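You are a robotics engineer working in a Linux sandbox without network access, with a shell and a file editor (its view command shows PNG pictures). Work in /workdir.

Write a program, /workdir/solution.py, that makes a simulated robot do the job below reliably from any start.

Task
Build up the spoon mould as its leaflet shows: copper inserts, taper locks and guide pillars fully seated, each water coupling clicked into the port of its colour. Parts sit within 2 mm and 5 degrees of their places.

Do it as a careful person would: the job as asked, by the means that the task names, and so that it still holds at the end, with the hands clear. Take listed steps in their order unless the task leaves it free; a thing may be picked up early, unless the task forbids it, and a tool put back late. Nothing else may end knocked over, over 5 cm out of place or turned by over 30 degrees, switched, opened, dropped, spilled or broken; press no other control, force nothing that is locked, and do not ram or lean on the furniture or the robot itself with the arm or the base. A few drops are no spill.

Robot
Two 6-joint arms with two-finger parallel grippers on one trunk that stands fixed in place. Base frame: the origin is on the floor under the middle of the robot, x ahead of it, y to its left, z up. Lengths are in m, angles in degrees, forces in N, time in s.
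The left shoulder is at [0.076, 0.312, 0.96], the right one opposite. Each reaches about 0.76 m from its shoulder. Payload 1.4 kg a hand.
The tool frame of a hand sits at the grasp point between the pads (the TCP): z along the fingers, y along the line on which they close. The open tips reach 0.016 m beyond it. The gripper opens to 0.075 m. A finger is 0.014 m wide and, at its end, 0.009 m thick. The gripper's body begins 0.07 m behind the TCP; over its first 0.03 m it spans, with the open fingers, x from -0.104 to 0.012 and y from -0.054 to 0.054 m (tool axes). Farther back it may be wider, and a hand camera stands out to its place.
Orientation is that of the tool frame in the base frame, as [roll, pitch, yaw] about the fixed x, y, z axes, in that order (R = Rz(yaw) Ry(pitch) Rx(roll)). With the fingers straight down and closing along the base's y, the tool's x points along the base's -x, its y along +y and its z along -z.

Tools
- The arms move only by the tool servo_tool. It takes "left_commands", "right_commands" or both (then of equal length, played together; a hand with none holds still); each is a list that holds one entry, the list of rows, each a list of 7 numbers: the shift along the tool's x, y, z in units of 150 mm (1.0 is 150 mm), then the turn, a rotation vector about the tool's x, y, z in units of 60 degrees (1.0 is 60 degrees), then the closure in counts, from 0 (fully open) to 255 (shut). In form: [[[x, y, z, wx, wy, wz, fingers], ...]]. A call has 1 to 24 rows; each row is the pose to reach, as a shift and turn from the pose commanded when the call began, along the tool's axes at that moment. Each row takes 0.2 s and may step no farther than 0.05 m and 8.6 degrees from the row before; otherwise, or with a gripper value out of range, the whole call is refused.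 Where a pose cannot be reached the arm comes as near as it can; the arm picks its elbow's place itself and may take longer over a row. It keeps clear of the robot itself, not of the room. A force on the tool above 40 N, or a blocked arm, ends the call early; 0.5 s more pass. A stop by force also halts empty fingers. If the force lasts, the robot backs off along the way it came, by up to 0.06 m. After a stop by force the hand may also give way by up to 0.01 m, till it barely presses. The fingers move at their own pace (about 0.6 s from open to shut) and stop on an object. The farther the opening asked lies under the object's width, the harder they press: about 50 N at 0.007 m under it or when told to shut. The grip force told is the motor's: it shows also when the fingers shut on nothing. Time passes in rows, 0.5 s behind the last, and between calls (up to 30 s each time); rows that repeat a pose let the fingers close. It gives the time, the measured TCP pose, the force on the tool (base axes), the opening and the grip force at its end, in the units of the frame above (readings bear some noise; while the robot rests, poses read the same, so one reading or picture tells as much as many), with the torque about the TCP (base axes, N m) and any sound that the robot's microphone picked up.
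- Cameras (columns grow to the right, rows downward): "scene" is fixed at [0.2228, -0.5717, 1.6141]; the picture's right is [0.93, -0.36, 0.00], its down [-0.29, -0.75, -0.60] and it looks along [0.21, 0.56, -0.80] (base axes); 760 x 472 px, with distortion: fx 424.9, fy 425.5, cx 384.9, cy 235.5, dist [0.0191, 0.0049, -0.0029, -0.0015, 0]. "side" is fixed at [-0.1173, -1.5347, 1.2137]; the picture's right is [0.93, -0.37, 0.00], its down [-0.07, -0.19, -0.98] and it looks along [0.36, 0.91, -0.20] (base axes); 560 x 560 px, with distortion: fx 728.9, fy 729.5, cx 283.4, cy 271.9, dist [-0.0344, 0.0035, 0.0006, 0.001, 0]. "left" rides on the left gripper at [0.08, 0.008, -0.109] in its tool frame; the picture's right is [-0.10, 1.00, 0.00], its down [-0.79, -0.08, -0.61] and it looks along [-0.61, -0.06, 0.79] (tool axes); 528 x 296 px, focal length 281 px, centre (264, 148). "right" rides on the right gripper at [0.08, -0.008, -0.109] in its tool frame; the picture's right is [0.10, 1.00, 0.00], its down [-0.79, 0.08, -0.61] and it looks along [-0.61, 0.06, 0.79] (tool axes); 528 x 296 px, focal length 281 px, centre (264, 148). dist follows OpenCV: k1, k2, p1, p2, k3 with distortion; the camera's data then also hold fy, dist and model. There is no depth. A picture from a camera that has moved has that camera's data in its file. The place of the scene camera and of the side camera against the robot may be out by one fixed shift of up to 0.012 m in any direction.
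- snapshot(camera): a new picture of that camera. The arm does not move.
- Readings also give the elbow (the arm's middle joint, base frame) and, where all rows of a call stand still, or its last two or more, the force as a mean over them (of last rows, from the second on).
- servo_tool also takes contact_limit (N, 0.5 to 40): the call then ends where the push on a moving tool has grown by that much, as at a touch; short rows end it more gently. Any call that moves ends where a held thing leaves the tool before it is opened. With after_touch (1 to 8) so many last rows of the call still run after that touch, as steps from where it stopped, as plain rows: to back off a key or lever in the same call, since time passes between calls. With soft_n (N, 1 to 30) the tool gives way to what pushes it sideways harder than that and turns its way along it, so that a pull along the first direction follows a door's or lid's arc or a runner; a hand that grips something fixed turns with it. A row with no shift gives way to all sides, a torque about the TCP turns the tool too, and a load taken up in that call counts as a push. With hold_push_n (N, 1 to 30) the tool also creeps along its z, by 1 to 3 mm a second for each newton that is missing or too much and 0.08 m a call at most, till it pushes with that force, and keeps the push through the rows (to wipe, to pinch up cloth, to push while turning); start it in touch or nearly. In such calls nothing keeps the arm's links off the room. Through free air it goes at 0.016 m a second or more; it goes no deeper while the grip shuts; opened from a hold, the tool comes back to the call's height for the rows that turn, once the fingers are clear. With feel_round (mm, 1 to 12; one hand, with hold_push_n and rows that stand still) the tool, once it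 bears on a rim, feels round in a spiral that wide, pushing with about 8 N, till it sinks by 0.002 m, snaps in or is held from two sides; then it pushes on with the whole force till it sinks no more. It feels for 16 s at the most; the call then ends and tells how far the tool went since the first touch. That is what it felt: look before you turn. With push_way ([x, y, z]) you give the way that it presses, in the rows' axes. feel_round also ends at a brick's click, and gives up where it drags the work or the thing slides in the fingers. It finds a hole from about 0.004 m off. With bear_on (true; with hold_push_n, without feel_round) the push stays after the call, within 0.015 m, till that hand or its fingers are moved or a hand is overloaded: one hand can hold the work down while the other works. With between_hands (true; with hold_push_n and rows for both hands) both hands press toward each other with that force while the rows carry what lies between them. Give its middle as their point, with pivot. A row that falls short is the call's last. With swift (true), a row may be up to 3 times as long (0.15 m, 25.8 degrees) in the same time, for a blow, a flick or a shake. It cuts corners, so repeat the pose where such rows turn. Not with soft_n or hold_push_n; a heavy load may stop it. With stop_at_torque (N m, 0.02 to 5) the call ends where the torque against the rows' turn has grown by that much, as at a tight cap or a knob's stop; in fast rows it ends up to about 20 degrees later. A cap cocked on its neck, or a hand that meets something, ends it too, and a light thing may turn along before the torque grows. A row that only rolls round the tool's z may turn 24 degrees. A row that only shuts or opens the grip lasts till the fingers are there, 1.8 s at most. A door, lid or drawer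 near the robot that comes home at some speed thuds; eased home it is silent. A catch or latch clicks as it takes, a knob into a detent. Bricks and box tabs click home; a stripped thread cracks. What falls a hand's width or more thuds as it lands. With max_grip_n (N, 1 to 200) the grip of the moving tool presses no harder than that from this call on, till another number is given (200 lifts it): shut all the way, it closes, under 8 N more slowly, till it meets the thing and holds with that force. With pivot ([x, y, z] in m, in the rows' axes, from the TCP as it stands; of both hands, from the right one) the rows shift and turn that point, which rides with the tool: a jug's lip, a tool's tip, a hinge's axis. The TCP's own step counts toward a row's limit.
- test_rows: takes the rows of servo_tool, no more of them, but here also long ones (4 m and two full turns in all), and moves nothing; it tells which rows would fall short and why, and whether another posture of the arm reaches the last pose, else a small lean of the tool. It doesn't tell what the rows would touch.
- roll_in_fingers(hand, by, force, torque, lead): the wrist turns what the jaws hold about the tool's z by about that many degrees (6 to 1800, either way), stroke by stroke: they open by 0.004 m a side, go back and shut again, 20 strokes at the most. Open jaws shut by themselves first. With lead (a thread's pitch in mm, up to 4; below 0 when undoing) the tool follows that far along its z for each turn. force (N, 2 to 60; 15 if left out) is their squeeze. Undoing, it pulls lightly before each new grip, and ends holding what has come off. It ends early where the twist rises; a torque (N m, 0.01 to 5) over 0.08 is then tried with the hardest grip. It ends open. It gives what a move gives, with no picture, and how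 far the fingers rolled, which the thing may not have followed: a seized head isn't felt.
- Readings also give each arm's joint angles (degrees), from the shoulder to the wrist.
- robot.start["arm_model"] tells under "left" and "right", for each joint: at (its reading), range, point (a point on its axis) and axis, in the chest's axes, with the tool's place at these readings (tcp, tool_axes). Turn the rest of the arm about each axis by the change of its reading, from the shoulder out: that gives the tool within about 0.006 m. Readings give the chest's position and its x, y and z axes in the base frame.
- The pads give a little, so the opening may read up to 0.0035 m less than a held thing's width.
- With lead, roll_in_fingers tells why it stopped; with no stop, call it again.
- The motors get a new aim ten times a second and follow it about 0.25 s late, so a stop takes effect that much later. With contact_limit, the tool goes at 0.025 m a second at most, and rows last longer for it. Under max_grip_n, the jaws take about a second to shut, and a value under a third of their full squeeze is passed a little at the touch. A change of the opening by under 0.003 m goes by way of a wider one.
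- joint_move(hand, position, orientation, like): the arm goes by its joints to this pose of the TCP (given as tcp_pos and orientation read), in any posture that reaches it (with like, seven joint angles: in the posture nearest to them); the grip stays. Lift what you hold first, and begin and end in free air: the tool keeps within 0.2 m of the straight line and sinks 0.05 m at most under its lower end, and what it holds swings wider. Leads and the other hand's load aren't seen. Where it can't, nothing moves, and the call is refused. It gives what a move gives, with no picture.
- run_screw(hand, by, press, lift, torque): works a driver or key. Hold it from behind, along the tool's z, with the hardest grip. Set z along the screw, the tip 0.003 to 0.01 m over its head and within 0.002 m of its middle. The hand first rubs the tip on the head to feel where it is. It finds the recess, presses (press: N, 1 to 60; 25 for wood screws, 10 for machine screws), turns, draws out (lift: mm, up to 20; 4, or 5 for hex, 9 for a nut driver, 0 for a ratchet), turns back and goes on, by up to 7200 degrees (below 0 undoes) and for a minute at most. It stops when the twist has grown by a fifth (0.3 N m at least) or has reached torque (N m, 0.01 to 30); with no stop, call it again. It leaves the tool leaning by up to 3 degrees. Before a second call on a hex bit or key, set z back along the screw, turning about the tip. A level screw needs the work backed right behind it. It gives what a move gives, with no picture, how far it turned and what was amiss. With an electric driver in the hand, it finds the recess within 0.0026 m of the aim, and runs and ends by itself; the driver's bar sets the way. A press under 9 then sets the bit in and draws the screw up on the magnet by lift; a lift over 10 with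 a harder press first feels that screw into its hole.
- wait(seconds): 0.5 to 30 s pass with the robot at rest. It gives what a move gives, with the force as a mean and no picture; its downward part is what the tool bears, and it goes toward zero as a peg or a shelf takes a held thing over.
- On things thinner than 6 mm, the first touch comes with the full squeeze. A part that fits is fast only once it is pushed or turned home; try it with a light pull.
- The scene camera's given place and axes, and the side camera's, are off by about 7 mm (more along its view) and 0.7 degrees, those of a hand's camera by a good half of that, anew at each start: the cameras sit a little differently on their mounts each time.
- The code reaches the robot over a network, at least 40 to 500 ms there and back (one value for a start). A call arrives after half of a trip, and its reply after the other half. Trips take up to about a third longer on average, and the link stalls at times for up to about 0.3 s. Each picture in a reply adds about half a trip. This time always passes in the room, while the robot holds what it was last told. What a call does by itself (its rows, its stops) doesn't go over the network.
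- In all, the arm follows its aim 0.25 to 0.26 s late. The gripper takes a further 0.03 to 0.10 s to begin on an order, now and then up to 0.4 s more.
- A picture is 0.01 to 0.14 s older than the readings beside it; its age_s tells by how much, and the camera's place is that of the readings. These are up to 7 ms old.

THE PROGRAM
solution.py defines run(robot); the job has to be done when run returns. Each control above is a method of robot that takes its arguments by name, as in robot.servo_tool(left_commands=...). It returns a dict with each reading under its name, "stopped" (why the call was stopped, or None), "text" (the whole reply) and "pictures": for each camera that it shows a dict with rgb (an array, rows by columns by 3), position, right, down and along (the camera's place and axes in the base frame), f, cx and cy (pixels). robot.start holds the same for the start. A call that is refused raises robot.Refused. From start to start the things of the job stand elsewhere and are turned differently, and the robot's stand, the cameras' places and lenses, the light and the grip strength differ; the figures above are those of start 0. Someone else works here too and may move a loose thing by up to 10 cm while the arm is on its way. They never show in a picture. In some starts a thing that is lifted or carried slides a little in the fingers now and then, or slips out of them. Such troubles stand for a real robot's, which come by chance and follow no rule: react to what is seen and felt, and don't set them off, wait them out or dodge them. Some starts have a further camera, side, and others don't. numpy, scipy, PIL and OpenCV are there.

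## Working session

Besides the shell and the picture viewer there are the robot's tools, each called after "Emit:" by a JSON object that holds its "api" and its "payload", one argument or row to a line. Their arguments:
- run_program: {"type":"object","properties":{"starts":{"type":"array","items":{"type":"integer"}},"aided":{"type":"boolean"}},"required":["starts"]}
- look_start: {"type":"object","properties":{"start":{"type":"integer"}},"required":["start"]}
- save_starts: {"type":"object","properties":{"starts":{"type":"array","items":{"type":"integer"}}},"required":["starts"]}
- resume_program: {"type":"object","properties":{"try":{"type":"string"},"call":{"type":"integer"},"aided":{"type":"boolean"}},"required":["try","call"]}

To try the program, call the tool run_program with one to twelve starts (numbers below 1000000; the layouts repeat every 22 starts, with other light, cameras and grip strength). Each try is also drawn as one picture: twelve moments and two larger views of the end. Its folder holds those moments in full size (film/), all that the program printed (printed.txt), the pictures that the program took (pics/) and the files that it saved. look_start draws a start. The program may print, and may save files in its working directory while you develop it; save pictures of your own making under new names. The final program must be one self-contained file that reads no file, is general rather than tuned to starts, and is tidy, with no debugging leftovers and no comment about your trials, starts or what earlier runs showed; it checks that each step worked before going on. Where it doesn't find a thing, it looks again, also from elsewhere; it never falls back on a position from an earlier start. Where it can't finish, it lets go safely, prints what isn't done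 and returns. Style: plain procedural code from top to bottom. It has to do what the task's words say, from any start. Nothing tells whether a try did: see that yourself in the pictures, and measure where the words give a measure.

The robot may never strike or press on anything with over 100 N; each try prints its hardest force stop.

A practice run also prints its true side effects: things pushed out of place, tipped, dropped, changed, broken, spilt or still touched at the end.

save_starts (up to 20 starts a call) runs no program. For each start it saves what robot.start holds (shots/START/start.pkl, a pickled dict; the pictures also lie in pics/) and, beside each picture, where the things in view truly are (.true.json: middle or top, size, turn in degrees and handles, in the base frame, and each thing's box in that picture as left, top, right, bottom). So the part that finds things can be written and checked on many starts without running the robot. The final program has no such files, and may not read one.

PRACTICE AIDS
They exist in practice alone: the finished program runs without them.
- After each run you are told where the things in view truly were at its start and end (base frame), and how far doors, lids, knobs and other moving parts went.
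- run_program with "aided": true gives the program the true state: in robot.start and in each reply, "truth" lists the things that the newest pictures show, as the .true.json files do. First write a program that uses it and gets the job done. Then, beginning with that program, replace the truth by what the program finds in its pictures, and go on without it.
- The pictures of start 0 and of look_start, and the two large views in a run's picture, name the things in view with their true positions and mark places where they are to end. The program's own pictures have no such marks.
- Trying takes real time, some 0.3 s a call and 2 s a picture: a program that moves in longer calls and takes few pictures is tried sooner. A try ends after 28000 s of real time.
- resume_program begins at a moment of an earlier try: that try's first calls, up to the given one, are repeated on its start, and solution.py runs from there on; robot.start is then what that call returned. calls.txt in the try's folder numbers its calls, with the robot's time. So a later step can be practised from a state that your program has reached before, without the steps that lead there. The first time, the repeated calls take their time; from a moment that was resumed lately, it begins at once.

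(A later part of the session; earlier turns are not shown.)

```bash
cd /workdir && cat src/6_room.py src/7_find.py
```

```text
# ---------------------------------------------------------------- keeping clear

# The robot's beam and the feet of its arms, with a berth (base frame, mm).
TRUNK = [((-100, -460, 600), (195, 460, 850)), ((-30, 220, 850), (150, 380, 1040)), ((-30, -380, 850), (150, -220, 1040))]
# The leaflet's face in a frame of its own, whose z runs up the sheet from the middle of its lower edge.
LEAFLET, LEAFLET_LEAN = ((0, -210, 0), (60, 210, 297)), 27


def filled(low, high, spacing):
    """Points all over the faces of a box."""
    axes = [np.linspace(a, b, max(2, math.ceil((b - a) / spacing) + 1)) for a, b in zip(low, high)]
    points = np.stack(np.meshgrid(*axes), -1).reshape(-1, 3)
    return points[((points == low) | (points == high)).any(1)]


def finger_points():
    """Points on the wedge of one finger (mm)."""
    points = []
    for z in (16, 11, 6, 0, -6, -13, -21, -30, -42, -55, -70):
        far, thick = max(-7 - 1.1 * (16 - z), -100), np.interp(z, [-47, -11, 16], [23, 9.5, 8])
        points += [(x, y, z) for x in np.linspace(7, far, min(3 + (16 - z) // 9, 8)) for y in (0, thick)]
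    return np.array(points)


FINGER_POINTS = finger_points()
# The gripper's body, its neck, its motor, the camera's stalk and the camera.
BODY_POINTS = np.vstack([filled((-104, -55, -100), (12, 55, -65), 18), filled((-76, -32, -138), (-12, 32, -119), 22),
                         filled((-76, -95, -205), (-12, 95, -138), 28), filled((14, -10, -126), (80, 10, -114), 20),
                         filled((-20, -11, -17), (20, 11, -1), 14) @ rot_y(-38).T[[1, 0, 2]] + [80, 0, -109]])


def fingers_at(width):
    finger = FINGER_POINTS * MM + [0, width / 2, 0]
    return np.vstack([finger, finger * [1, -1, 1]])


def hand_points(width):
    return np.vstack([fingers_at(width), BODY_POINTS * MM])


def block(pose, low, high, round_=False):
    """An obstacle: a box in a frame of its own (mm), or the upright cylinder inside that box."""
    middle = apply(pose, np.add(low, high) / 2 * MM)
    return Record(inward=inverse(frame(pose[:3, :3], middle)), middle=middle, half=np.subtract(high, low) / 2 * MM, round=round_)


def arm_blocks(arm):
    """An arm as obstacles, with the berth that the robot itself insists on."""
    M, (elbow, wrist, _) = tool_pose(arm), links(arm.side, arm.q)
    along = rot_z(bearing(wrist - elbow)) @ rot_y(-math.degrees(math.asin((wrist - elbow)[2] / FOREARM)))
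    return [block(M, (-130, -100, -260), (40, 100, -45)), block(M, (-70, -70, -45), (30, 70, 40)),
            block(M, (40, -45, -150), (125, 45, -75)), block(arm.base @ frame(along, elbow), (-60, -65, -75), (310, 65, 65))]


def part_blocks(part):
    return [block(part.pose, *box, part.kind != 'insert') for box in part.shape.boxes]


def fixtures():
    things = [block(np.eye(4), *box) for box in [PLATE, RUNNER, MANIFOLD, BED] + RACKS + NEIGHBOURS]
    return things + [block(S.base, *box) for box in TRUNK] + ([] if S.leaflet is None else [block(S.leaflet, *LEAFLET)])


def bodies(*without):
    return [body for part in S.parts if part.pose is not None and all(part is not one for one in without)
            for body in part_blocks(part)]


def scenery(without=None):
    return fixtures() + bodies(without)


def obstacles(arm, without=None):
    """All that an arm has to keep clear of."""
    return scenery(without) + arm_blocks(other_arm(arm))


def hidden(things, points, eye):
    """Which points lie behind any of these things, seen from the eye."""
    middle, behind = points.mean(0), np.zeros(len(points), bool)
    size, way = length(points - middle).max(), eye - middle
    for thing in things:
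        nearest = middle + way * np.clip((thing.middle - middle) @ way / (way @ way), 0, 1)
        if length(thing.middle - nearest) < length(thing.half) + size:
            behind |= hidden_by([(MM - thing.half, thing.half - MM)], apply(thing.inward, points), apply(thing.inward, eye))
    return behind


def distances(thing, points):
    out = np.abs(apply(thing.inward, points)) - thing.half
    if thing.round:
        out = np.stack([length(out[..., :2] + thing.half[:2]) - thing.half[0], out[..., 2]], -1)
    return length(np.maximum(out, 0)) + np.minimum(out.max(-1), 0)


def clearance(points, things, enough=0.03, floor=TABLE):
    """Smallest distance from the points to the table or a thing, up to what is enough."""
    least = min(enough, points[:, 2].min() - floor)
    low, high = points.min(0), points.max(0)
    for thing in things:
        if length(np.clip(thing.middle, low, high) - thing.middle) < length(thing.half) + least:
            least = min(least, distances(thing, points).min())
    return least


def carried_points(arm):
    points = hand_points(arm.width)
    return points if arm.held is None else np.vstack([points, apply(arm.held.in_hand, arm.held.shape.points)])


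def upright_path(arm, M, rise):
    """Joint angles on the way straight up from a pose, or None."""
    heights = np.linspace(0, rise, 1 + math.ceil(rise / 0.025))[1:]
    path = [reach_near(arm, shifted(M, UP * height)) for height in heights]
    return None if any(q is None for q in path) else path


def route(arm, goal):
    """Up, across and down to the goal's joint angles, no higher than the things on the way demand."""
    here, there, points, things = tool_pose(arm), tool_pose(arm, goal), carried_points(arm), obstacles(arm, arm.held)
    ends = [clearance(apply(M, points), things) for M in (here, there)]
    best, best_room = joint_line(arm.q, goal), -1.0
    floor = TABLE + 0.062 * (length((there - here)[:2, 3]) > 0.06)
    for height in np.arange(min(here[2, 3], there[2, 3]), 0.26, 0.02):
        up, down = (upright_path(arm, M, max(0.0, height - M[2, 3])) for M in (here, there))
        if up is None or down is None:
            continue
        start, end = ([arm.q] + up)[-1], ([goal] + down)[-1]
        room = min(clearance(apply(tool_pose(arm, q), points), things, floor=floor) for q in [start] + joint_line(start, end, 2.5))
        if room > best_room:
            best, best_room = up + joint_line(start, end) + ([goal] + down)[-2::-1], room
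        if room > 0.022 or (room > 0.8 * min(ends) > 0.004 and np.abs(end - start).max() < 6):
            break
    return best


def travel(arm, M):
    """Take a hand to a pose, with the other arm out of the way unless it holds a part."""
    if other_arm(arm).held is None:
        park(other_arm(arm))
    arm.fix = frame(p=-UP * SAG * (arm.held.shape.weight if arm.held else 0))
    follow(arm, route(arm, reach(arm, M)))


def rest_joints(arm):
    return backward(arm.side, frame(hand_axes(0, 0), [0.25, 0.42 * arm.side, 1.0]))


def parked(arm):
    return np.abs(arm.q - rest_joints(arm)).max() < 6


def park(arm):
    if not parked(arm):
        follow(arm, route(arm, rest_joints(arm)))


def viewpoint(arm, target, distance, steepness, swing=0.0, heading=None, across=(0, 0, 0)):
    """A pose of the hand from which its camera sees the target just below the fingers, or None.

    It looks down by about `steepness`, along `heading` or else turned by `swing` from straight out,
    and squarely to the direction `across`.
    """
    heading = bearing(target - shoulder_of(arm)) + swing if heading is None else heading
    ray = np.array([0, -0.22, 1]) / math.hypot(0.22, 1)
    points, things, choices = carried_points(arm), obstacles(arm, arm.held), []
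    for a in span(60, 15):
        for b in span(30, 5):
            R = hand_axes(heading + a, 65 - steepness - b) @ arm.mount[:3, :3]
            cost = abs(a) / 20 + abs(b) / 10 + 25 * abs(R @ ray @ across) + (math.inf if steepness + b <= 10 else 0)
            choices += [(cost + abs(c - 1) / 0.2, frame(R, target - R @ ray * distance * c)) for c in (0.85, 1, 1.15, 1.3, 1.5, 1.8)]
    for cost, camera in sorted(choices, key=lambda choice: choice[0]):
        M = camera @ inverse(arm.mount)
        if cost < math.inf and true_joints(arm, M)[1].min() > 5 and clearance(apply(M, points), things, 0.05) > S.caution:
            return M
    return None


# ---------------------------------------------------------------- finding things on the table

UNSEEN, OTHER, GREEN, STEEL, COPPER, DARK, RED, BLUE = range(8)
SURE = 0.62
# For each kind: its colour, and points inside it (mm) that show in that colour from all sides.
COLOURS = {'insert': (COPPER, [(x, y, 13) for x in (-21, 0, 19) for y in (-10, 10)]),
           'lock': (DARK, [(0, 0, 7), (0, 0, 17), (0, 0, 26)]),
           'red': (RED, [(0, 0, 20), (0, 0, 24)]), 'blue': (BLUE, [(0, 0, 20), (0, 0, 24)]),
           'pillar': (STEEL, [(0, 0, 28), (0, 0, 66), (0, 0, 72)]), 'thick': (STEEL, [(0, 0, 28), (0, 0, 66), (0, 0, 72)])}
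LYING_LEANS = {'lock': (90,), 'red': (62, 90, 118), 'blue': (62, 90, 118), 'pillar': (94,), 'thick': (94,)}


def tints(view):
    """Redness, blueness and brightness of each pixel, as logarithms."""
    c = np.log(cv2.GaussianBlur(view.rgb.astype(np.float32), (0, 0), 0.7) + 6)
    return np.dstack([c[..., 0] - c[..., 1], c[..., 2] - c[..., 1], c[..., 1]])


def table_grid(step, height=0.0):
    x, y = np.meshgrid(*(np.arange(a * MM, b * MM, step) for a, b in zip(TABLE_LOW, TABLE_HIGH)), indexing='ij')
    return np.c_[x.ravel(), y.ravel(), np.full(x.size, TABLE + height)]


def in_sight(view, points, things):
    seen = (sample(view.free, project(view, points)) > 0) & (apply(inverse(view.pose), points)[:, 2] > 0.04)
    if seen.any():
        seen[seen] = ~hidden(things, points[seen], view.pose[:3, 3])
    return seen


def table_colour(views):
    """The table's tints in these views of one camera."""
    points, things = table_grid(0.01), scenery()
    points = points[points[:, 0] < 0.1]
    return np.median(np.vstack([sample(tints(view), project(view, points[in_sight(view, points, things)])) for view in views]), 0)


def label(view):
    """Sort a view's pixels by their colour against the table's."""
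    red, blue, light = np.moveaxis(tints(view) - view.arm.table, 2, 0)
    view.labels = np.select([red > 0.75, (red < -0.2) & (blue - red > 0.55), (light < -1.05) & (np.abs(red) < 0.4) & (blue < 0.45),
                             (red > 0.24) & (blue < 0.04), (np.abs(red) > 0.3) | (np.abs(blue) > 0.3), red + blue > 0.09],
                            [RED, BLUE, DARK, COPPER, OTHER, STEEL], GREEN).astype(np.uint8)


def colours_at(views, points, things):
    """The colour that each view shows at each point."""
    found = np.zeros((len(views), len(points)), int)
    for row, view in zip(found, views):
        seen = in_sight(view, points, things)
        columns, rows = project(view, points[seen]).round().astype(int).T
        row[seen] = view.labels[rows, columns]
    return found


def find_leaflet(views):
    """The leaflet's pose, from where the green of the table ends at its edges."""
    rims = [((0, y, 0), (0, 0, 5)) for y in range(-200, 201, 25)]
    rims += [((0, 210 * way, z), (0, -5 * way, 0)) for way in (1, -1) for z in range(8, 70, 12)]
    places, inward = np.array(rims).transpose(1, 0, 2) * MM
    things = [block(np.eye(4), *box) for box in [PLATE] + RACKS + NEIGHBOURS]
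    middle = np.array([0.0, 0.15, 0.0])
    for limits, steps in (((9, 0.056, 0.16), (3, 0.008, 0.01)), ((2, 0.006, 0.015), (1, 0.002, 0.003))):
        grid = middle + np.stack(np.meshgrid(*map(span, limits, steps)), -1).reshape(-1, 3)
        poses = np.array([frame(rot_z(yaw) @ rot_y(LEAFLET_LEAN), (x, y, TABLE)) for yaw, x, y in grid])
        inner, outer = (colours_at(views, apply_each(poses, places + way * inward).reshape(-1, 3), things) for way in (1, -1))
        score = ((inner == STEEL) & (outer == GREEN)).reshape(len(views), len(grid), -1).sum((0, 2))
        middle = grid[score.argmax()]
    S.log.append(('leaflet', middle, score.max())) #DEV
    return poses[score.argmax()]


def heart(kind):
    """The point of a part that shows its colour most surely."""
    return {'insert': 13, 'lock': 17, 'red': 22, 'blue': 22}.get(kind, 70) * MM * UP


def rests(kind, fallen):
    """The poses in which a part can rest with its heart above the origin."""
    if kind == 'insert':
        turns = [np.eye(3), rot_x(90), rot_x(-90), rot_x(180), rot_y(90), rot_y(-90)] if fallen else [np.eye(3)]
    else:
        turns = [rot_y(tilt) for tilt in LYING_LEANS[kind]] if fallen else [np.eye(3)]
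    poses = []
    for R in turns:
        middle, low = R @ heart(kind), (SHAPES[kind].points @ R.T)[:, 2].min()
        yaws = range(0, 360 if fallen else 180, 15) if fallen or kind == 'insert' else [0]
        poses += [frame(rot_z(yaw)) @ frame(R, -np.r_[middle[:2], low]) for yaw in yaws]
    return poses


def open_outline(shape, pose, things):
    """A part's outline without the edges that other things hide when it is near this pose."""
    def outline(eye):
        edges = shape.outline(eye)
        return edges[~hidden(things, apply(pose, edges[:, :3] * MM), apply(pose, eye * MM))]
    return outline


def colour_share(views, kind, poses, things):
    """For each pose of a part, how well the views agree with its colour."""
    colour, probes = COLOURS[kind]
    points = apply_each(poses, np.array(probes) * MM)
    found = colours_at(views, points.reshape(-1, 3), things).reshape(len(views), len(poses), -1)
    return ((found == colour).sum((0, 2)) / ((found != UNSEEN).sum((0, 2)) + 0.5 * len(probes)))


def nearest_views(views, point, things, count):
    seeing = [view for view in views if in_sight(view, point[None], things)[0]]
    return sorted(seeing, key=lambda view: length(view.pose[:3, 3] - point))[:count]


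def floor_under(points):
    """Height of what a part would rest on at these places."""
    heights = np.full(len(points), TABLE)
    pockets = [(place.mouth - (19, 31, 0), place.mouth + (19, 31, 11 if place.part else -13)) for place in S.places[:4]]
    for low, high in [BED, PLATE, MANIFOLD, RUNNER] + RACKS + pockets:
        heights[((points[:, :2] > np.array(low[:2]) * MM) & (points[:, :2] < np.array(high[:2]) * MM)).all(1)] = high[2] * MM
    return heights


def open_cells(step):
    """Places where a loose part may be."""
    cells = table_grid(step)
    sheet = apply(inverse(S.leaflet), cells)
    cells[:, 2] = floor_under(cells)
    return cells[(sheet[:, 0] < 0) | (np.abs(sheet[:, 1]) > 0.212)]


def guesses(views, kind, fallen, things, cells):
    """Likely poses of a part of this kind over these cells, the best first."""
    shape, postures, colour = SHAPES[kind], rests(kind, fallen), COLOURS[kind][0]
    rises = np.array([apply(pose, heart(kind))[2] for pose in postures])
    found = colours_at(views, cells + UP * rises.mean(), things)
    cells = cells[(found == colour).sum(0) / ((found != UNSEEN).sum(0) + 0.5) > 0.4]
    tiles, best = np.floor(cells / [0.04, 0.04, 0.005]), []
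    for tile in np.unique(tiles, axis=0):
        spots = cells[(tiles == tile).all(1)]
        near = nearest_views(views, spots.mean(0) + UP * rises.mean(), things, 6)
        poses = np.array([[shifted(posture, spot) for spot in spots] for posture in postures])
        shares = colour_share(views, kind, poses.reshape(-1, 4, 4), things).reshape(poses.shape[:2])
        for row, share in zip(poses, shares):
            good = share > max(0.35, 0.7 * shares.max())
            if near and good.any():
                middle = row[good][good.sum() // 2]
                outline = open_outline(shape, middle, things)
                support, count = sum(np.array(edge_scores(view, outline, middle, row[good] @ inverse(middle))) for view in near)
                score = support / (count + 30)
                best.append((score.max(), row[good][score.argmax()]))
    return sorted(best, key=lambda pair: -pair[0])


def fit_part(views, kind, pose, things, loose=False):
    """Fit a resting part to the views; loose if it may lean on something."""
    middle = apply(pose, heart(kind))
    near = nearest_views(views, middle, things, 8)
    if not near:
        return Record(kind=kind, pose=pose, share=0.0, count=0, merit=0.0, colour=0.0, views=0)
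    tip, rise = (8, 0.003) if loose else (0.1, 0.0005)
    found = fit(near, open_outline(SHAPES[kind], pose, things), pose, frame(p=middle), [tip, tip, 8, 0.004, 0.004, rise], (4, 3, 2, 2))
    found.kind, found.shape, found.views = kind, SHAPES[kind], len(near)
    found.colour = colour_share(views, kind, found.pose[None], things)[0]
    found.merit = found.share * found.count / (found.count + 20) * min(1, found.colour / 0.5)
    return found


def variants(kind, pose):
    """Other readings of the same edges: the other way round, or the other size of pillar."""
    centre = frame(p=UP * {'red': 0.023, 'blue': 0.023}.get(kind, SHAPES[kind].height / 2))
    turns = [rot_z(180), rot_x(180), rot_y(180)] if kind == 'insert' else [rot_x(180)]
    poses = [pose] + [pose @ centre @ frame(R) @ inverse(centre) for R in turns]
    poses = [other for other in poses if lean(pose) > 20 or lean(other) < 20]
    return [(name, other) for name in (('pillar', 'thick') if kind == 'pillar' else (kind,)) for other in poses]


def find_parts(views, kind, fallen, count, cells):
    """Up to so many parts of a kind that no known part accounts for, the surest first."""
    things, found = scenery(), []
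    candidates = [pose for score, pose in guesses(views, kind, fallen, things, cells) if score > 0.04]
    for _ in range(count + 10):
        bodies = [body for one in S.parts + found if one.pose is not None for body in part_blocks(one)]
        candidates = [pose for pose in candidates if clearance(apply(pose, SHAPES[kind].points), bodies, floor=-1) > -0.003]
        if not candidates or sum(one.merit > SURE for one in found) >= count:
            break
        close = [length(apply(pose, heart(kind)) - apply(candidates[0], heart(kind))) < 0.012 for pose in candidates]
        rivals = [pose for pose, near in zip(candidates, close) if near][:4]
        candidates = [pose for pose, near in zip(candidates, close) if not near]
        rough = max((fit_part(views, kind, pose, things, fallen) for pose in rivals), key=lambda one: one.merit)
        if rough.merit > 0.3:
            fits = [fit_part(views, name, pose, things, fallen) for name, pose in variants(kind, rough.pose)]
            fits.sort(key=lambda one: -one.merit)
            fits[0].fits = fits #DEV
            found += fits[:1] if fits[0].merit > 0.4 else []
    return sorted(found, key=lambda one: -one.merit)
```

```bash
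cd /workdir && cat src/8_plan.py src/9_look.py
```

```text
# ---------------------------------------------------------------- choosing grips and moves

GRIP_POINT = np.array([0.002, 0.0, 0.011])
# Grips from the side: height of the pads' middle and the part's width there (mm), and what the grip costs.
COUPLING_GRIPS = [(23.5, 19, 0), (29, 19, 2), (41.5, 9.5, 4), (43.5, 9.5, 5)]
SIDE_GRIPS = {'insert': [(13, 62, 0), (24.3, 62, 0), (13, 38, 0), (24.3, 38, 0)], 'red': COUPLING_GRIPS, 'blue': COUPLING_GRIPS,
              'lock': [(18.5, 26, 0), (23, 26, 2), (31, 23, 5), (34, 23, 8)],
              'pillar': [(45, 16, 0), (54, 16, 0.3), (64, 16, 2), (70, 16, 6)],
              'thick': [(45, 20, 0), (54, 20, 0.3), (64, 20, 2), (70, 20, 6)]}
# How deep the hand has to take a part before it lets go, and what it costs not to take it all the way.
RELEASE_DEPTHS = {'insert': [(0.002, 0), (-0.002, 5)], 'lock': [(0.006, 0), (0.001, 3), (-0.003, 6)],
                  'red': [(0.014, 0), (0.006, 4)], 'blue': [(0.014, 0), (0.006, 4)],
                  'pillar': [(0.026, 0), (0.012, 4)], 'thick': [(0.026, 0), (0.012, 4)]}
FIELD_LOW, FIELD_STEP, FIELD_SIZE = np.array([-0.46, -0.60, -0.048]), 0.004, (205, 290, 76)


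def distance_field(things, field=None):
    """A grid of the distances to the nearest thing, up to 3 cm."""
    field = np.full(FIELD_SIZE, 0.03, np.float32) if field is None else field.copy()
    for thing in things:
        extent = np.abs(thing.inward[:3, :3].T) @ thing.half + 0.034
        low, high = (np.clip((thing.middle + way * extent - FIELD_LOW) / FIELD_STEP, 0, FIELD_SIZE).astype(int) for way in (-1, 1))
        for first in range(low[0], high[0], 12):
            cells = (slice(first, min(first + 12, high[0])), *map(slice, low[1:], high[1:]))
            field[cells] = np.minimum(field[cells], distances(thing, FIELD_LOW + FIELD_STEP * np.moveaxis(np.mgrid[cells], 0, -1)))
    return field


def field_without(part):
    return distance_field(bodies(part), S.field)


def room(field, poses, points, floor=TABLE):
    """For each pose, the smallest distance of these points to the table or a thing."""
    least = np.empty(len(poses))
    for first in range(0, len(poses), 200):
        placed = apply_each(poses[first:first + 200], points)
        near = placed[..., 2] - floor
        cells = np.clip((placed - FIELD_LOW) / FIELD_STEP, 0, np.subtract(FIELD_SIZE, 1))
        close = field[tuple(np.moveaxis(cells.astype(int), -1, 0))] < 0.029
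        near[close] = np.minimum(near[close], map_coordinates(field, cells[close].T, order=1))
        least[first:first + 200] = near.min(1)
    return np.minimum(least, 0.03)


def hold_at(R, height):
    """The hand's pose in a part's frame, with the middle of the pads on its axis at this height (mm)."""
    return frame(R, UP * height * MM - R @ GRIP_POINT)


def spun(kind, hold, stops):
    """The hand's poses that give the same hold, turned about the part's axis."""
    return np.array([hold] if kind == 'insert' else [frame(rot_z(spin)) @ hold for spin in np.arange(0, 360, 7.5 if stops else 15)])


def grips_for(kind, stops):
    """The ways to hold a part; the more stops on the table are allowed, the more unusual ways."""
    grips, own = [], part_blocks(Record(kind=kind, shape=SHAPES[kind], pose=np.eye(4)))
    tilts = np.r_[-40:35:5, 35:78:2.5 if stops else 5]
    tilts = np.r_[tilts, -180:-40:10, 80:180:10] if stops > 1 else tilts
    for height, width, cost in SIDE_GRIPS[kind]:
        for tilt in tilts:
            for spin in {62: (90, -90), 38: (0, 180)}.get(width, (0,)):
                hold = hold_at(hand_axes(spin, tilt), height)
                gap = clearance(apply(hold, fingers_at(width * MM + 0.008)), own, floor=-1) / MM
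                if gap > -0.5 and (-45 < tilt < 80 or cost != 2):
                    grips.append(Record(holds=spun(kind, hold, stops), width=width * MM, cost=cost + max(0, 3 - gap) ** 2 / 2))
                    grips[-1].note = (spin, float(tilt), height) #DEV
    if stops > 1 and kind in ('lock', 'red', 'blue'):
        for way in (90, -90):
            hold = hold_at(rot_y(90) @ rot_z(way), SHAPES[kind].height / MM / 2)
            grips.append(Record(holds=spun(kind, hold, stops), width=SHAPES[kind].height, cost=4))
            grips[-1].note = 'ends' #DEV
    return grips


def strain(arm, hands, width, field):
    """How awkward each pose of the hand is: near to things, to the end of the reach or to a failure. Infinite if impossible."""
    cost = np.full(len(hands), np.inf)
    good = np.flatnonzero((np.abs(hands[:, 2, 1]) < 0.2) & (hands[:, 2, 2] < -0.2))
    q, spare = true_joints(arm, hands[good])
    good, q, spare = (x[spare.min(1) > 0] for x in (good, q, spare))
    fingers = room(field, hands[good], fingers_at(width), TABLE - 0.006) / MM
    good, q, spare, fingers = (x[fingers > -2.5] for x in (good, q, spare, fingers))
    body = room(field, hands[good], BODY_POINTS * MM) / MM
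    terms = [(10 - fingers) / 5, (3 - fingers) / 1.2, (25 - body) / 10, (7 - body) / 2, (55 - q[:, 2]) / 15,
             np.maximum(0, 12 - spare[:, [0, 1, 3, 4, 5]]).sum(1) / 6, np.abs(hands[good, 2, 1]) / 0.15]
    cost[good] = (np.maximum(terms, 0) ** 2).sum(0) + np.where(body < -3, np.inf, 0)
    for failed in S.failures:
        change = hands[good] - failed
        cost[good] += 3 * np.exp(-(change[:, :3, :3] ** 2).sum((1, 2)) / 0.3 - (length(change[:, :3, 3]) / 0.012) ** 2)
    return cost


def skewed(hands, angle):
    """Poses of the hand turned about the upright through the middle of its pads."""
    turned = frame(rot_z(angle)) @ hands
    return shifted(turned, (hands - turned)[..., :3, :] @ np.r_[GRIP_POINT, 1])


def grip_strains(poses, grips, wanted, field, every=1, skew=0):
    """Strain and best hold for each pose of a part, arm and wanted grip, of every so many holds."""
    cost = np.full((len(poses), 2, len(grips)), np.inf)
    spin = np.zeros(cost.shape, int)
    for g, grip in enumerate(grips):
        hands = skewed(poses[:, None] @ grip.holds[::every], skew)
        for a in np.flatnonzero(wanted[:, g]):
            each = strain(S.arms[a], hands.reshape(-1, 4, 4), min(0.075, grip.width + 0.010 + abs(skew) / 6000), field).reshape(hands.shape[:2])
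            cost[:, a, g], spin[:, a, g] = each.min(1), every * each.argmin(1)
    return cost, spin


def seat_costs(place, grips, wanted, field):
    """Cost, best hold and depth of seating a part, for each arm and grip."""
    depths, extras = np.array(RELEASE_DEPTHS[place.kind]).T
    poses = np.array([shifted(mouth_pose(place), -UP * depth) for depth in depths])
    cost, spin = grip_strains(poses, grips, wanted, field)
    tilts = np.array([180 - lean(grip.holds[0]) for grip in grips])
    cost += extras[:, None, None] + np.abs(tilts - 20) / 40
    for a, arm in enumerate(S.arms):
        for g in np.flatnonzero(np.isfinite(cost[:, a]).any(0)):
            above = shifted(mouth_pose(place), UP * 0.025) @ grips[g].holds[spin[:, a, g]]
            cost[true_joints(arm, above)[1].min(1) <= 0, a, g] = np.inf
    best = cost.argmin(0)
    return cost.min(0), np.take_along_axis(spin, best[None], 0)[0], depths[best]


def spare_poses(kind, fallen, field, shunned):
    """Poses in which a part may be set down on the free table before the robot, and what each costs."""
    spots = np.array([frame(p=(x, y, TABLE)) for x in (-0.19, -0.163, -0.135, -0.09, -0.05) for y in np.arange(-0.35, 0.281, 0.035)])
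    spots = spots[[all(length((spot[:3, 3] - point)[:2]) > 0.05 for point in shunned) for spot in spots]]
    poses = []
    for posture in rests(kind, False) + [pose for pose in rests(kind, True) if fallen and 80 < lean(pose) < 100]:
        posture = shifted(posture, -apply(posture, UP * SHAPES[kind].height / 2) * [1, 1, 0])
        poses.append((spots if lean(posture) < 20 else spots[len(poses) % 3::3]) @ posture)
    poses = np.vstack(poses)
    gap = room(field, poses, SHAPES[kind].points, -1)
    return poses[gap > 0.012], (0.03 - gap[gap > 0.012]) / 0.012


def pick_costs(part, grips, field, skews=(0,)):
    """Cost, best hold and best skew of picking up a part, for each arm and grip."""
    wanted = np.full((2, len(grips)), part.in_hand is None)
    cost, spin = np.array([grip_strains(part.pose[None], grips, wanted, field, skew=skew) for skew in skews])[:, :, 0].swapaxes(0, 1)
    cost += (np.array(skews)[:, None, None] / 8) ** 2 + [grip.cost for grip in grips]
    best = cost.argmin(0)
    return cost.min(0), np.take_along_axis(spin, best[None], 0)[0].astype(int), np.array(skews)[best]


def best_move(part, place, field, stops, shunned=()):
    """The first move of the cheapest way for a part into a place, or without one just out of the way.

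    It may take up to so many stops on the table, which keep away from the shunned points.
    """
    grips = grips_for(part.kind, stops)
    if part.in_hand is not None:
        grips.append(Record(holds=spun(part.kind, inverse(part.in_hand), stops), width=part.width, cost=0))
        grips[-1].note = 'held' #DEV
    pick, pick_spin, skew = pick_costs(part, grips, field)
    pick[[arm.held is part for arm in S.arms], -1] = 0
    wanted = np.isfinite(pick) | (stops > 0)
    onward, spin, depth = seat_costs(place, grips, wanted, field) if place else np.zeros((3, 2, len(grips)))
    goal = np.tile(mouth_pose(place) if place else np.eye(4), (2, len(grips), 1, 1))
    best = Record(cost=math.inf)
    for stop in range(0 if place else 1, stops + 1):
        if stop == 1:
            if part.in_hand is None and (part.fallen or part.kind == 'insert') and pick.min() > 4:
                pick, pick_spin, skew = pick_costs(part, grips, field, (0, 12, -12, 24, -24))
            poses, pose_cost = spare_poses(part.kind, stops > 1, field, shunned)
            wanted = (pick < pick.min() + 8) | (onward < onward.min() + 4) & (place is not None) | (stops > 1)
            table, table_spin = grip_strains(poses, grips, wanted, field, 4)
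        if stop:
            pause = (table + onward + [grip.cost for grip in grips]).min((1, 2)) + pose_cost + (8 if part.kind in COUPLINGS else 4)
            choice = (table + pause[:, None, None]).argmin(0)
            onward, spin = (np.take_along_axis(x, choice[None], 0)[0] for x in (table + pause[:, None, None], table_spin))
            goal = poses[choice]
        total = pick + onward
        a, g = np.unravel_index(total.argmin(), total.shape)
        if total[a, g] < best.cost:
            hold = grips[g].holds[pick_spin[a, g]]
            best = Record(cost=total[a, g], arm=S.arms[a], part=part, place=None if stop else place, depth=depth[a, g], hold=hold,
                          skew=skew[a, g], width=grips[g].width, goal=goal[a, g] @ grips[g].holds[spin[a, g]] @ inverse(hold))
            best.note = (stop, grips[g].note, int(skew[a, g]), round(float(pick[a, g]), 1), round(float(onward[a, g]), 1)) #DEV
        if best.cost < pick.min() + 6 + 4 * stop < math.inf or stop and not np.isfinite(pick).any() or not np.isfinite(onward).any():
            break
    return best


def stops_for(part):
    return 3 if part.fallen else 1


def clearing_move(part, place, cost):
    """A move that takes another loose part out of the way, if that is what makes this one so hard."""
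    others = [other for other in loose_parts() if other is not part]
    move = best_move(part, place, distance_field(bodies(part, *others), S.field), stops_for(part))
    if not others or not move.cost < cost - 8:
        return None
    points = np.vstack([apply(pose @ move.hold, hand_points(move.width + 0.010)) for pose in (part.pose, move.goal)])
    blocker = min(others, key=lambda other: clearance(points, part_blocks(other), 1, -1))
    move = best_move(blocker, None, field_without(blocker), stops_for(blocker), points[::25])
    return move if move.cost < cost else None


def choose_move(place):
    """The best next move towards filling a place, or None."""
    parts = held_parts() or [part for part in loose_parts() if part.kind == place.kind]
    best = Record(cost=math.inf)
    for direct in (True, False):
        for part in parts if best.cost > 6 else []:
            move = best_move(part, place, field_without(part), 0 if direct else stops_for(part))
            move.cost += part.takes
            best = move if move.cost < best.cost else best
    if best.cost > 14 and parts and not held_parts():
        best = clearing_move(best.part if best.cost < math.inf else parts[0], place, best.cost) or best
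    return best if best.cost < math.inf else None


def shut_in(part):
    """Whether the parts that are seated before it would make a part much harder to pick up."""
    last = max(i for i, place in enumerate(S.places) if place.kind == part.kind)
    seated = [Record(kind=place.kind, shape=SHAPES[place.kind], pose=seat_pose(place)) for place in S.places[:last]]
    field = field_without(part)
    later = distance_field([body for other in seated for body in part_blocks(other)], field)
    if pick_costs(part, grips_for(part.kind, 0), later)[0].min() < 5:
        return False
    grips = grips_for(part.kind, stops_for(part))
    return pick_costs(part, grips, later)[0].min() > pick_costs(part, grips, field)[0].min() + 4


# ---------------------------------------------------------------- looking round

# Views of the first look round: target x and y (mm), distance, steepness and swing.
SURVEY = {'left': [(-20, 30, 0.40, 55, 0), (-130, 170, 0.36, 72, -25), (-60, 260, 0.34, 65, 15), (90, 220, 0.32, 58, 5),
                   (-130, -60, 0.36, 62, 0), (70, 0, 0.33, 50, -10), (0, 60, 0.24, 30, 25), (-20, 100, 0.26, 38, -45)],
          'right': [(-20, -40, 0.40, 55, 0), (-130, -230, 0.36, 72, 25), (70, -260, 0.32, 58, -5), (-130, 0, 0.36, 62, 0),
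                    (70, -80, 0.33, 50, 10), (0, -60, 0.24, 30, -25), (-20, -150, 0.26, 38, 45)]}


def locate_mould():
    """The mould's pose in the base frame, or None. The arms make way for the fixed cameras if they have to."""
    pictures = S.robot.start['pictures']
    for x, y, z, heading in ((0.25, 0.42, 1.0, 0), (0.10, 0.52, 1.05, 60), (0.22, 0.22, 1.08, 0), (0.36, 0.40, 1.08, -10), (0.25, 0.42, 1.0, 0)):
        for name in ('scene', 'side', 'left', 'right'):
            pose = find_mould(make_view(pictures[name])) if name in pictures else None
            if pose is not None:
                return pose
        for arm in S.arms:
            joint_move(arm, backward(arm.side, frame(hand_axes(heading * arm.side, 5), [x, y * arm.side, z])))
        pictures = {name: S.robot.snapshot(camera=name)['pictures'][name] for name in pictures}
    return None


def learn_from(view, doubts):
    """Place a view by the mould in it, and calibrate its arm by that."""
    arm = view.arm
    view.pose = tool_pose(arm, view.q) @ arm.mount
    cover_fingers(view, 4)
    view.placed = sight_mould(view, doubts)
    if view.placed:
        floor = np.diag(np.r_[np.radians([0.15] * 3), [0.0007] * 3] ** 2)
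        scatter = np.linalg.inv(view.placed.information + np.eye(6)) + floor
        arm.sights.append(Record(q=view.q, pose=view.pose, weight=np.linalg.inv(np.linalg.cholesky(scatter))))
        calibrate(arm)


def survey(arm):
    """Look at the mould and the table from all round, and calibrate an arm by the mould."""
    views, measured = [], False
    for x, y, *how in SURVEY[arm.name]:
        M = viewpoint(arm, np.array([x * MM, y * MM, TABLE / 2]), *how)
        if M is not None:
            travel(arm, M)
            views.append(hand_view(arm, 0))
            measured = measured or measure_mount(arm, views)
            learn_from(views[-1], (8,) if len(arm.sights) < 2 else (0, 8))
    for view in views:
        if not view.placed:
            learn_from(view, (0, 3))
    arm.table = table_colour(views)
    for view in views:
        label(view)
    return views


def cover_hand(view, arm):
    """Take another arm's hand out of a view."""
    M, finger = tool_pose(arm), FINGER_POINTS + [0, arm.width / MM / 2, 0]
    for body in (finger, finger * [1, -1, 1], BODY_POINTS[BODY_POINTS[:, 0] <= 12], BODY_POINTS[BODY_POINTS[:, 0] > 12]):
        if apply(inverse(view.pose) @ M, body * MM)[:, 2].min() > 0.02:
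            cover(view, apply(M, body * MM), 2)


def loose_parts():
    return [part for part in S.parts if part.pose is not None and not part.seated and part.in_hand is None]


def lose(part):
    part.last_spot, part.pose, part.in_hand, part.seated = part.pose[:3, 3], None, None, False


def notice_gaps(view, without):
    """Count the parts as lost that this view should show and does not."""
    for part in loose_parts():
        (colour, probes), things = COLOURS[part.kind], scenery(part)
        shown = colours_at([view], apply(part.pose, np.array(probes) * MM), things)[0]
        if part is not without and UNSEEN not in shown and colour not in shown and length((part.pose - view.pose)[:3, 3]) < 0.45:
            found = fit([view], open_outline(part.shape, part.pose, things), part.pose, part.pose, [0.3, 0.3, 1, 0.003, 0.003, 0.002])
            note('   gap?', part.kind, part.pose[:2, 3] / MM, shown, round(found.share, 2), found.count) #DEV
            if found.share < 0.35 and found.count > 30:
                lose(part)


def placed_view(arm, subject=None):
    """A hand view that is put right by the mould in it, if enough of that shows. So is the arm's pose."""
    view = hand_view(arm)
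    cover_hand(view, other_arm(arm))
    free = view.free.copy()
    if arm.held is not None:
        arm.held.pose = tool_pose(arm) @ arm.held.in_hand
    for part in S.parts:
        if part.pose is not None and not part.seated and apply(inverse(view.pose) @ part.pose, part.shape.points)[:, 2].min() > 0.02:
            cover(view, apply(part.pose, part.shape.points), 3)
    view.placed = sight_mould(view, (0, 3))
    view.edges, view.sighted, view.state = edge_pixels(view, mould_outline, np.eye(4))[1], S.log[-1], pickle.dumps([(p.pose, p.seated, p.in_hand) for p in S.parts]) #DEV
    view.free = free
    if view.placed:
        arm.fix = view.pose @ inverse(tool_pose(arm) @ arm.mount) @ arm.fix
    label(view)
    notice_gaps(view, subject)
    return view


def look_at(target, distance, steepness, swings, subject=None, across=(0, 0, 0)):
    """Views of a spot by the nearer arm, or by the one that is at work if it is not much farther."""
    arm, views = min(S.arms, key=lambda one: length(shoulder_of(one) - target) + 0.15 * parked(one)), []
    for swing in swings:
        arm.closure = 0
        M = viewpoint(arm, target, distance, steepness, swing, across=across)
        if M is not None:
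            travel(arm, M)
            views.append(placed_view(arm, subject))
    return views


def groove_depths(view, pose, things, way):
    """How far the brass narrows in the middle of one end of a coupling, for each flank in view (mm)."""
    side = rot_z(bearing(apply(inverse(pose), view.pose[:3, 3])) + 90)[:, 0]
    brass = np.maximum(view.arm.table[1] - tints(view)[..., 1], 0)
    heights = 23 + way * np.array([11.5, 12.3, 13, 15.5, 16.5, 17.5, 19.7, 20.3, 21])
    depths = []
    for flank in (side, -side):
        points = apply(pose, (heights[:, None, None] * UP + np.arange(6.5, 1.9, -0.25)[:, None] * flank) * MM)
        if in_sight(view, points[:, 4:12].reshape(-1, 3), things).all():
            inward = np.maximum.accumulate(sample(brass, project(view, points)), 1)
            radii = 0.25 * np.clip(inward / max(np.median(inward[:, -1]), 0.2), 0, 1).sum(1).reshape(3, 3).mean(1)
            depths.append((radii[0] + radii[2]) / 2 - radii[1])
    return depths


def check_ends(part):
    """Look at a coupling from the side, and turn its pose round if the groove is at the other end."""
    evidence, things = 0.0, scenery(part)
    for swing in (-25, 25, 70):
        middle = frame(p=apply(part.pose, UP * part.shape.height / 2))
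        for view in look_at(middle[:3, 3], 0.17, 15 + 0.6 * min(lean(part.pose), 180 - lean(part.pose)), [swing], part, part.pose[:3, 2]):
            moves = move_grid(view.pose, span(1.5, 0.75), span(1.5, 0.75), 0, 0, 0, 0)
            found = search([view], open_outline(part.shape, part.pose, things), part.pose, moves, middle, [2, 2, 2, 0.002, 0.002, 0.002], 2)
            for way in (1, -1) if found.share > 0.5 else ():
                evidence += way * np.clip(np.array(groove_depths(view, found.pose, things, way)) - 0.3, -0.4, 0.4).sum()
            eye = apply(inverse(found.pose), view.pose[:3, 3]) - UP * 0.023; mark([view], part, found.pose) #DEV
            note(f'   ends v{len(S.views) - 1} share {found.share:.2f} d {length(eye):.2f} el {bearing([length(eye[:2]), eye[2]]):.0f}', [np.round(groove_depths(view, found.pose, things, way), 2).tolist() for way in (1, -1)], round(evidence, 2)) #DEV
        if abs(evidence) > 0.8:
            break
    if evidence < 0:
        part.pose = part.pose @ frame(rot_x(180), UP * part.shape.height)
        part.fallen = True


def lost_parts():
    return [part for part in S.parts if part.pose is None]


def take_stock(views, cells, inspected):
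    """Give the lost parts their poses where the views leave no doubt. Returns a spot that needs a closer look, or None."""
    for fallen in (False, True):
        doubts = []
        for kind in ('insert', 'lock', 'red', 'blue', 'pillar'):
            lost = [part for part in lost_parts() if part.kind.replace('thick', 'pillar') == kind]
            for found in find_parts(views, kind, fallen, len(lost), cells) if lost else []:
                spot = apply(found.pose, UP * found.shape.height / 2)
                looked = any(length(spot - other) < 0.03 for other in inspected)
                part = next((part for part in lost if part.pose is None and part.kind == found.kind), None)
                note(f'   stock {found.kind} fallen={fallen} merit {found.merit:.2f} views {found.views} colour {found.colour:.2f} at', spot / MM, f'lean {lean(found.pose):.0f} looked={looked}', [round(f.merit, 2) for f in found.fits]) #DEV
                if part is not None and (found.merit > 0.56 if looked else found.merit > SURE and found.views > 1 and not fallen):
                    part.pose, part.fallen = found.pose, lean(found.pose) > 20
                    part.confirmed = part.last_spot is not None and length(found.pose[:3, 3] - part.last_spot) < 0.005
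                elif part is not None and not looked:
                    doubts.append((found.merit, spot, part))
        doubts = [doubt for doubt in doubts if doubt[2].pose is None and doubt[0] > (0.45 if fallen else 0.5)]
        if doubts:
            return max(doubts, key=lambda doubt: doubt[0])[1]
    return None


def search_table(views):
    """Look until no part is lost, beginning round the spot where one was last."""
    inspected, visited, spots = [], [], open_cells(0.04)
    cells, sought = open_cells(0.003), lost_parts()
    for turn_number in range(10):
        around = lost_parts()[0].last_spot
        near = cells[:, 2] == TABLE if around is None else length(cells[:, :2] - around[:2]) < 0.125 + 0.06 * turn_number
        doubt = take_stock(views, cells[near], inspected) if views else None
        if not lost_parts():
            break
        if doubt is not None:
            inspected.append(doubt)
            views = views + look_at(doubt, 0.2, 50, (-30, 30))
            continue
        seen = sum(in_sight(view, spots + UP * 0.012, scenery()) * 1.0 for view in views) + np.zeros(len(spots))
        seen += sum(3 * (length(spots - spot) < 0.08) for spot in visited) + (0 if around is None else length(spots - around) / 0.06)
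        visited.append(spots[seen.argmin()])
        views = views + look_at(visited[-1], 0.34, 65, (-20, 20))
    for part in sought:
        if part.pose is not None and part.fallen and part.kind in COUPLINGS:
            check_ends(part)
```

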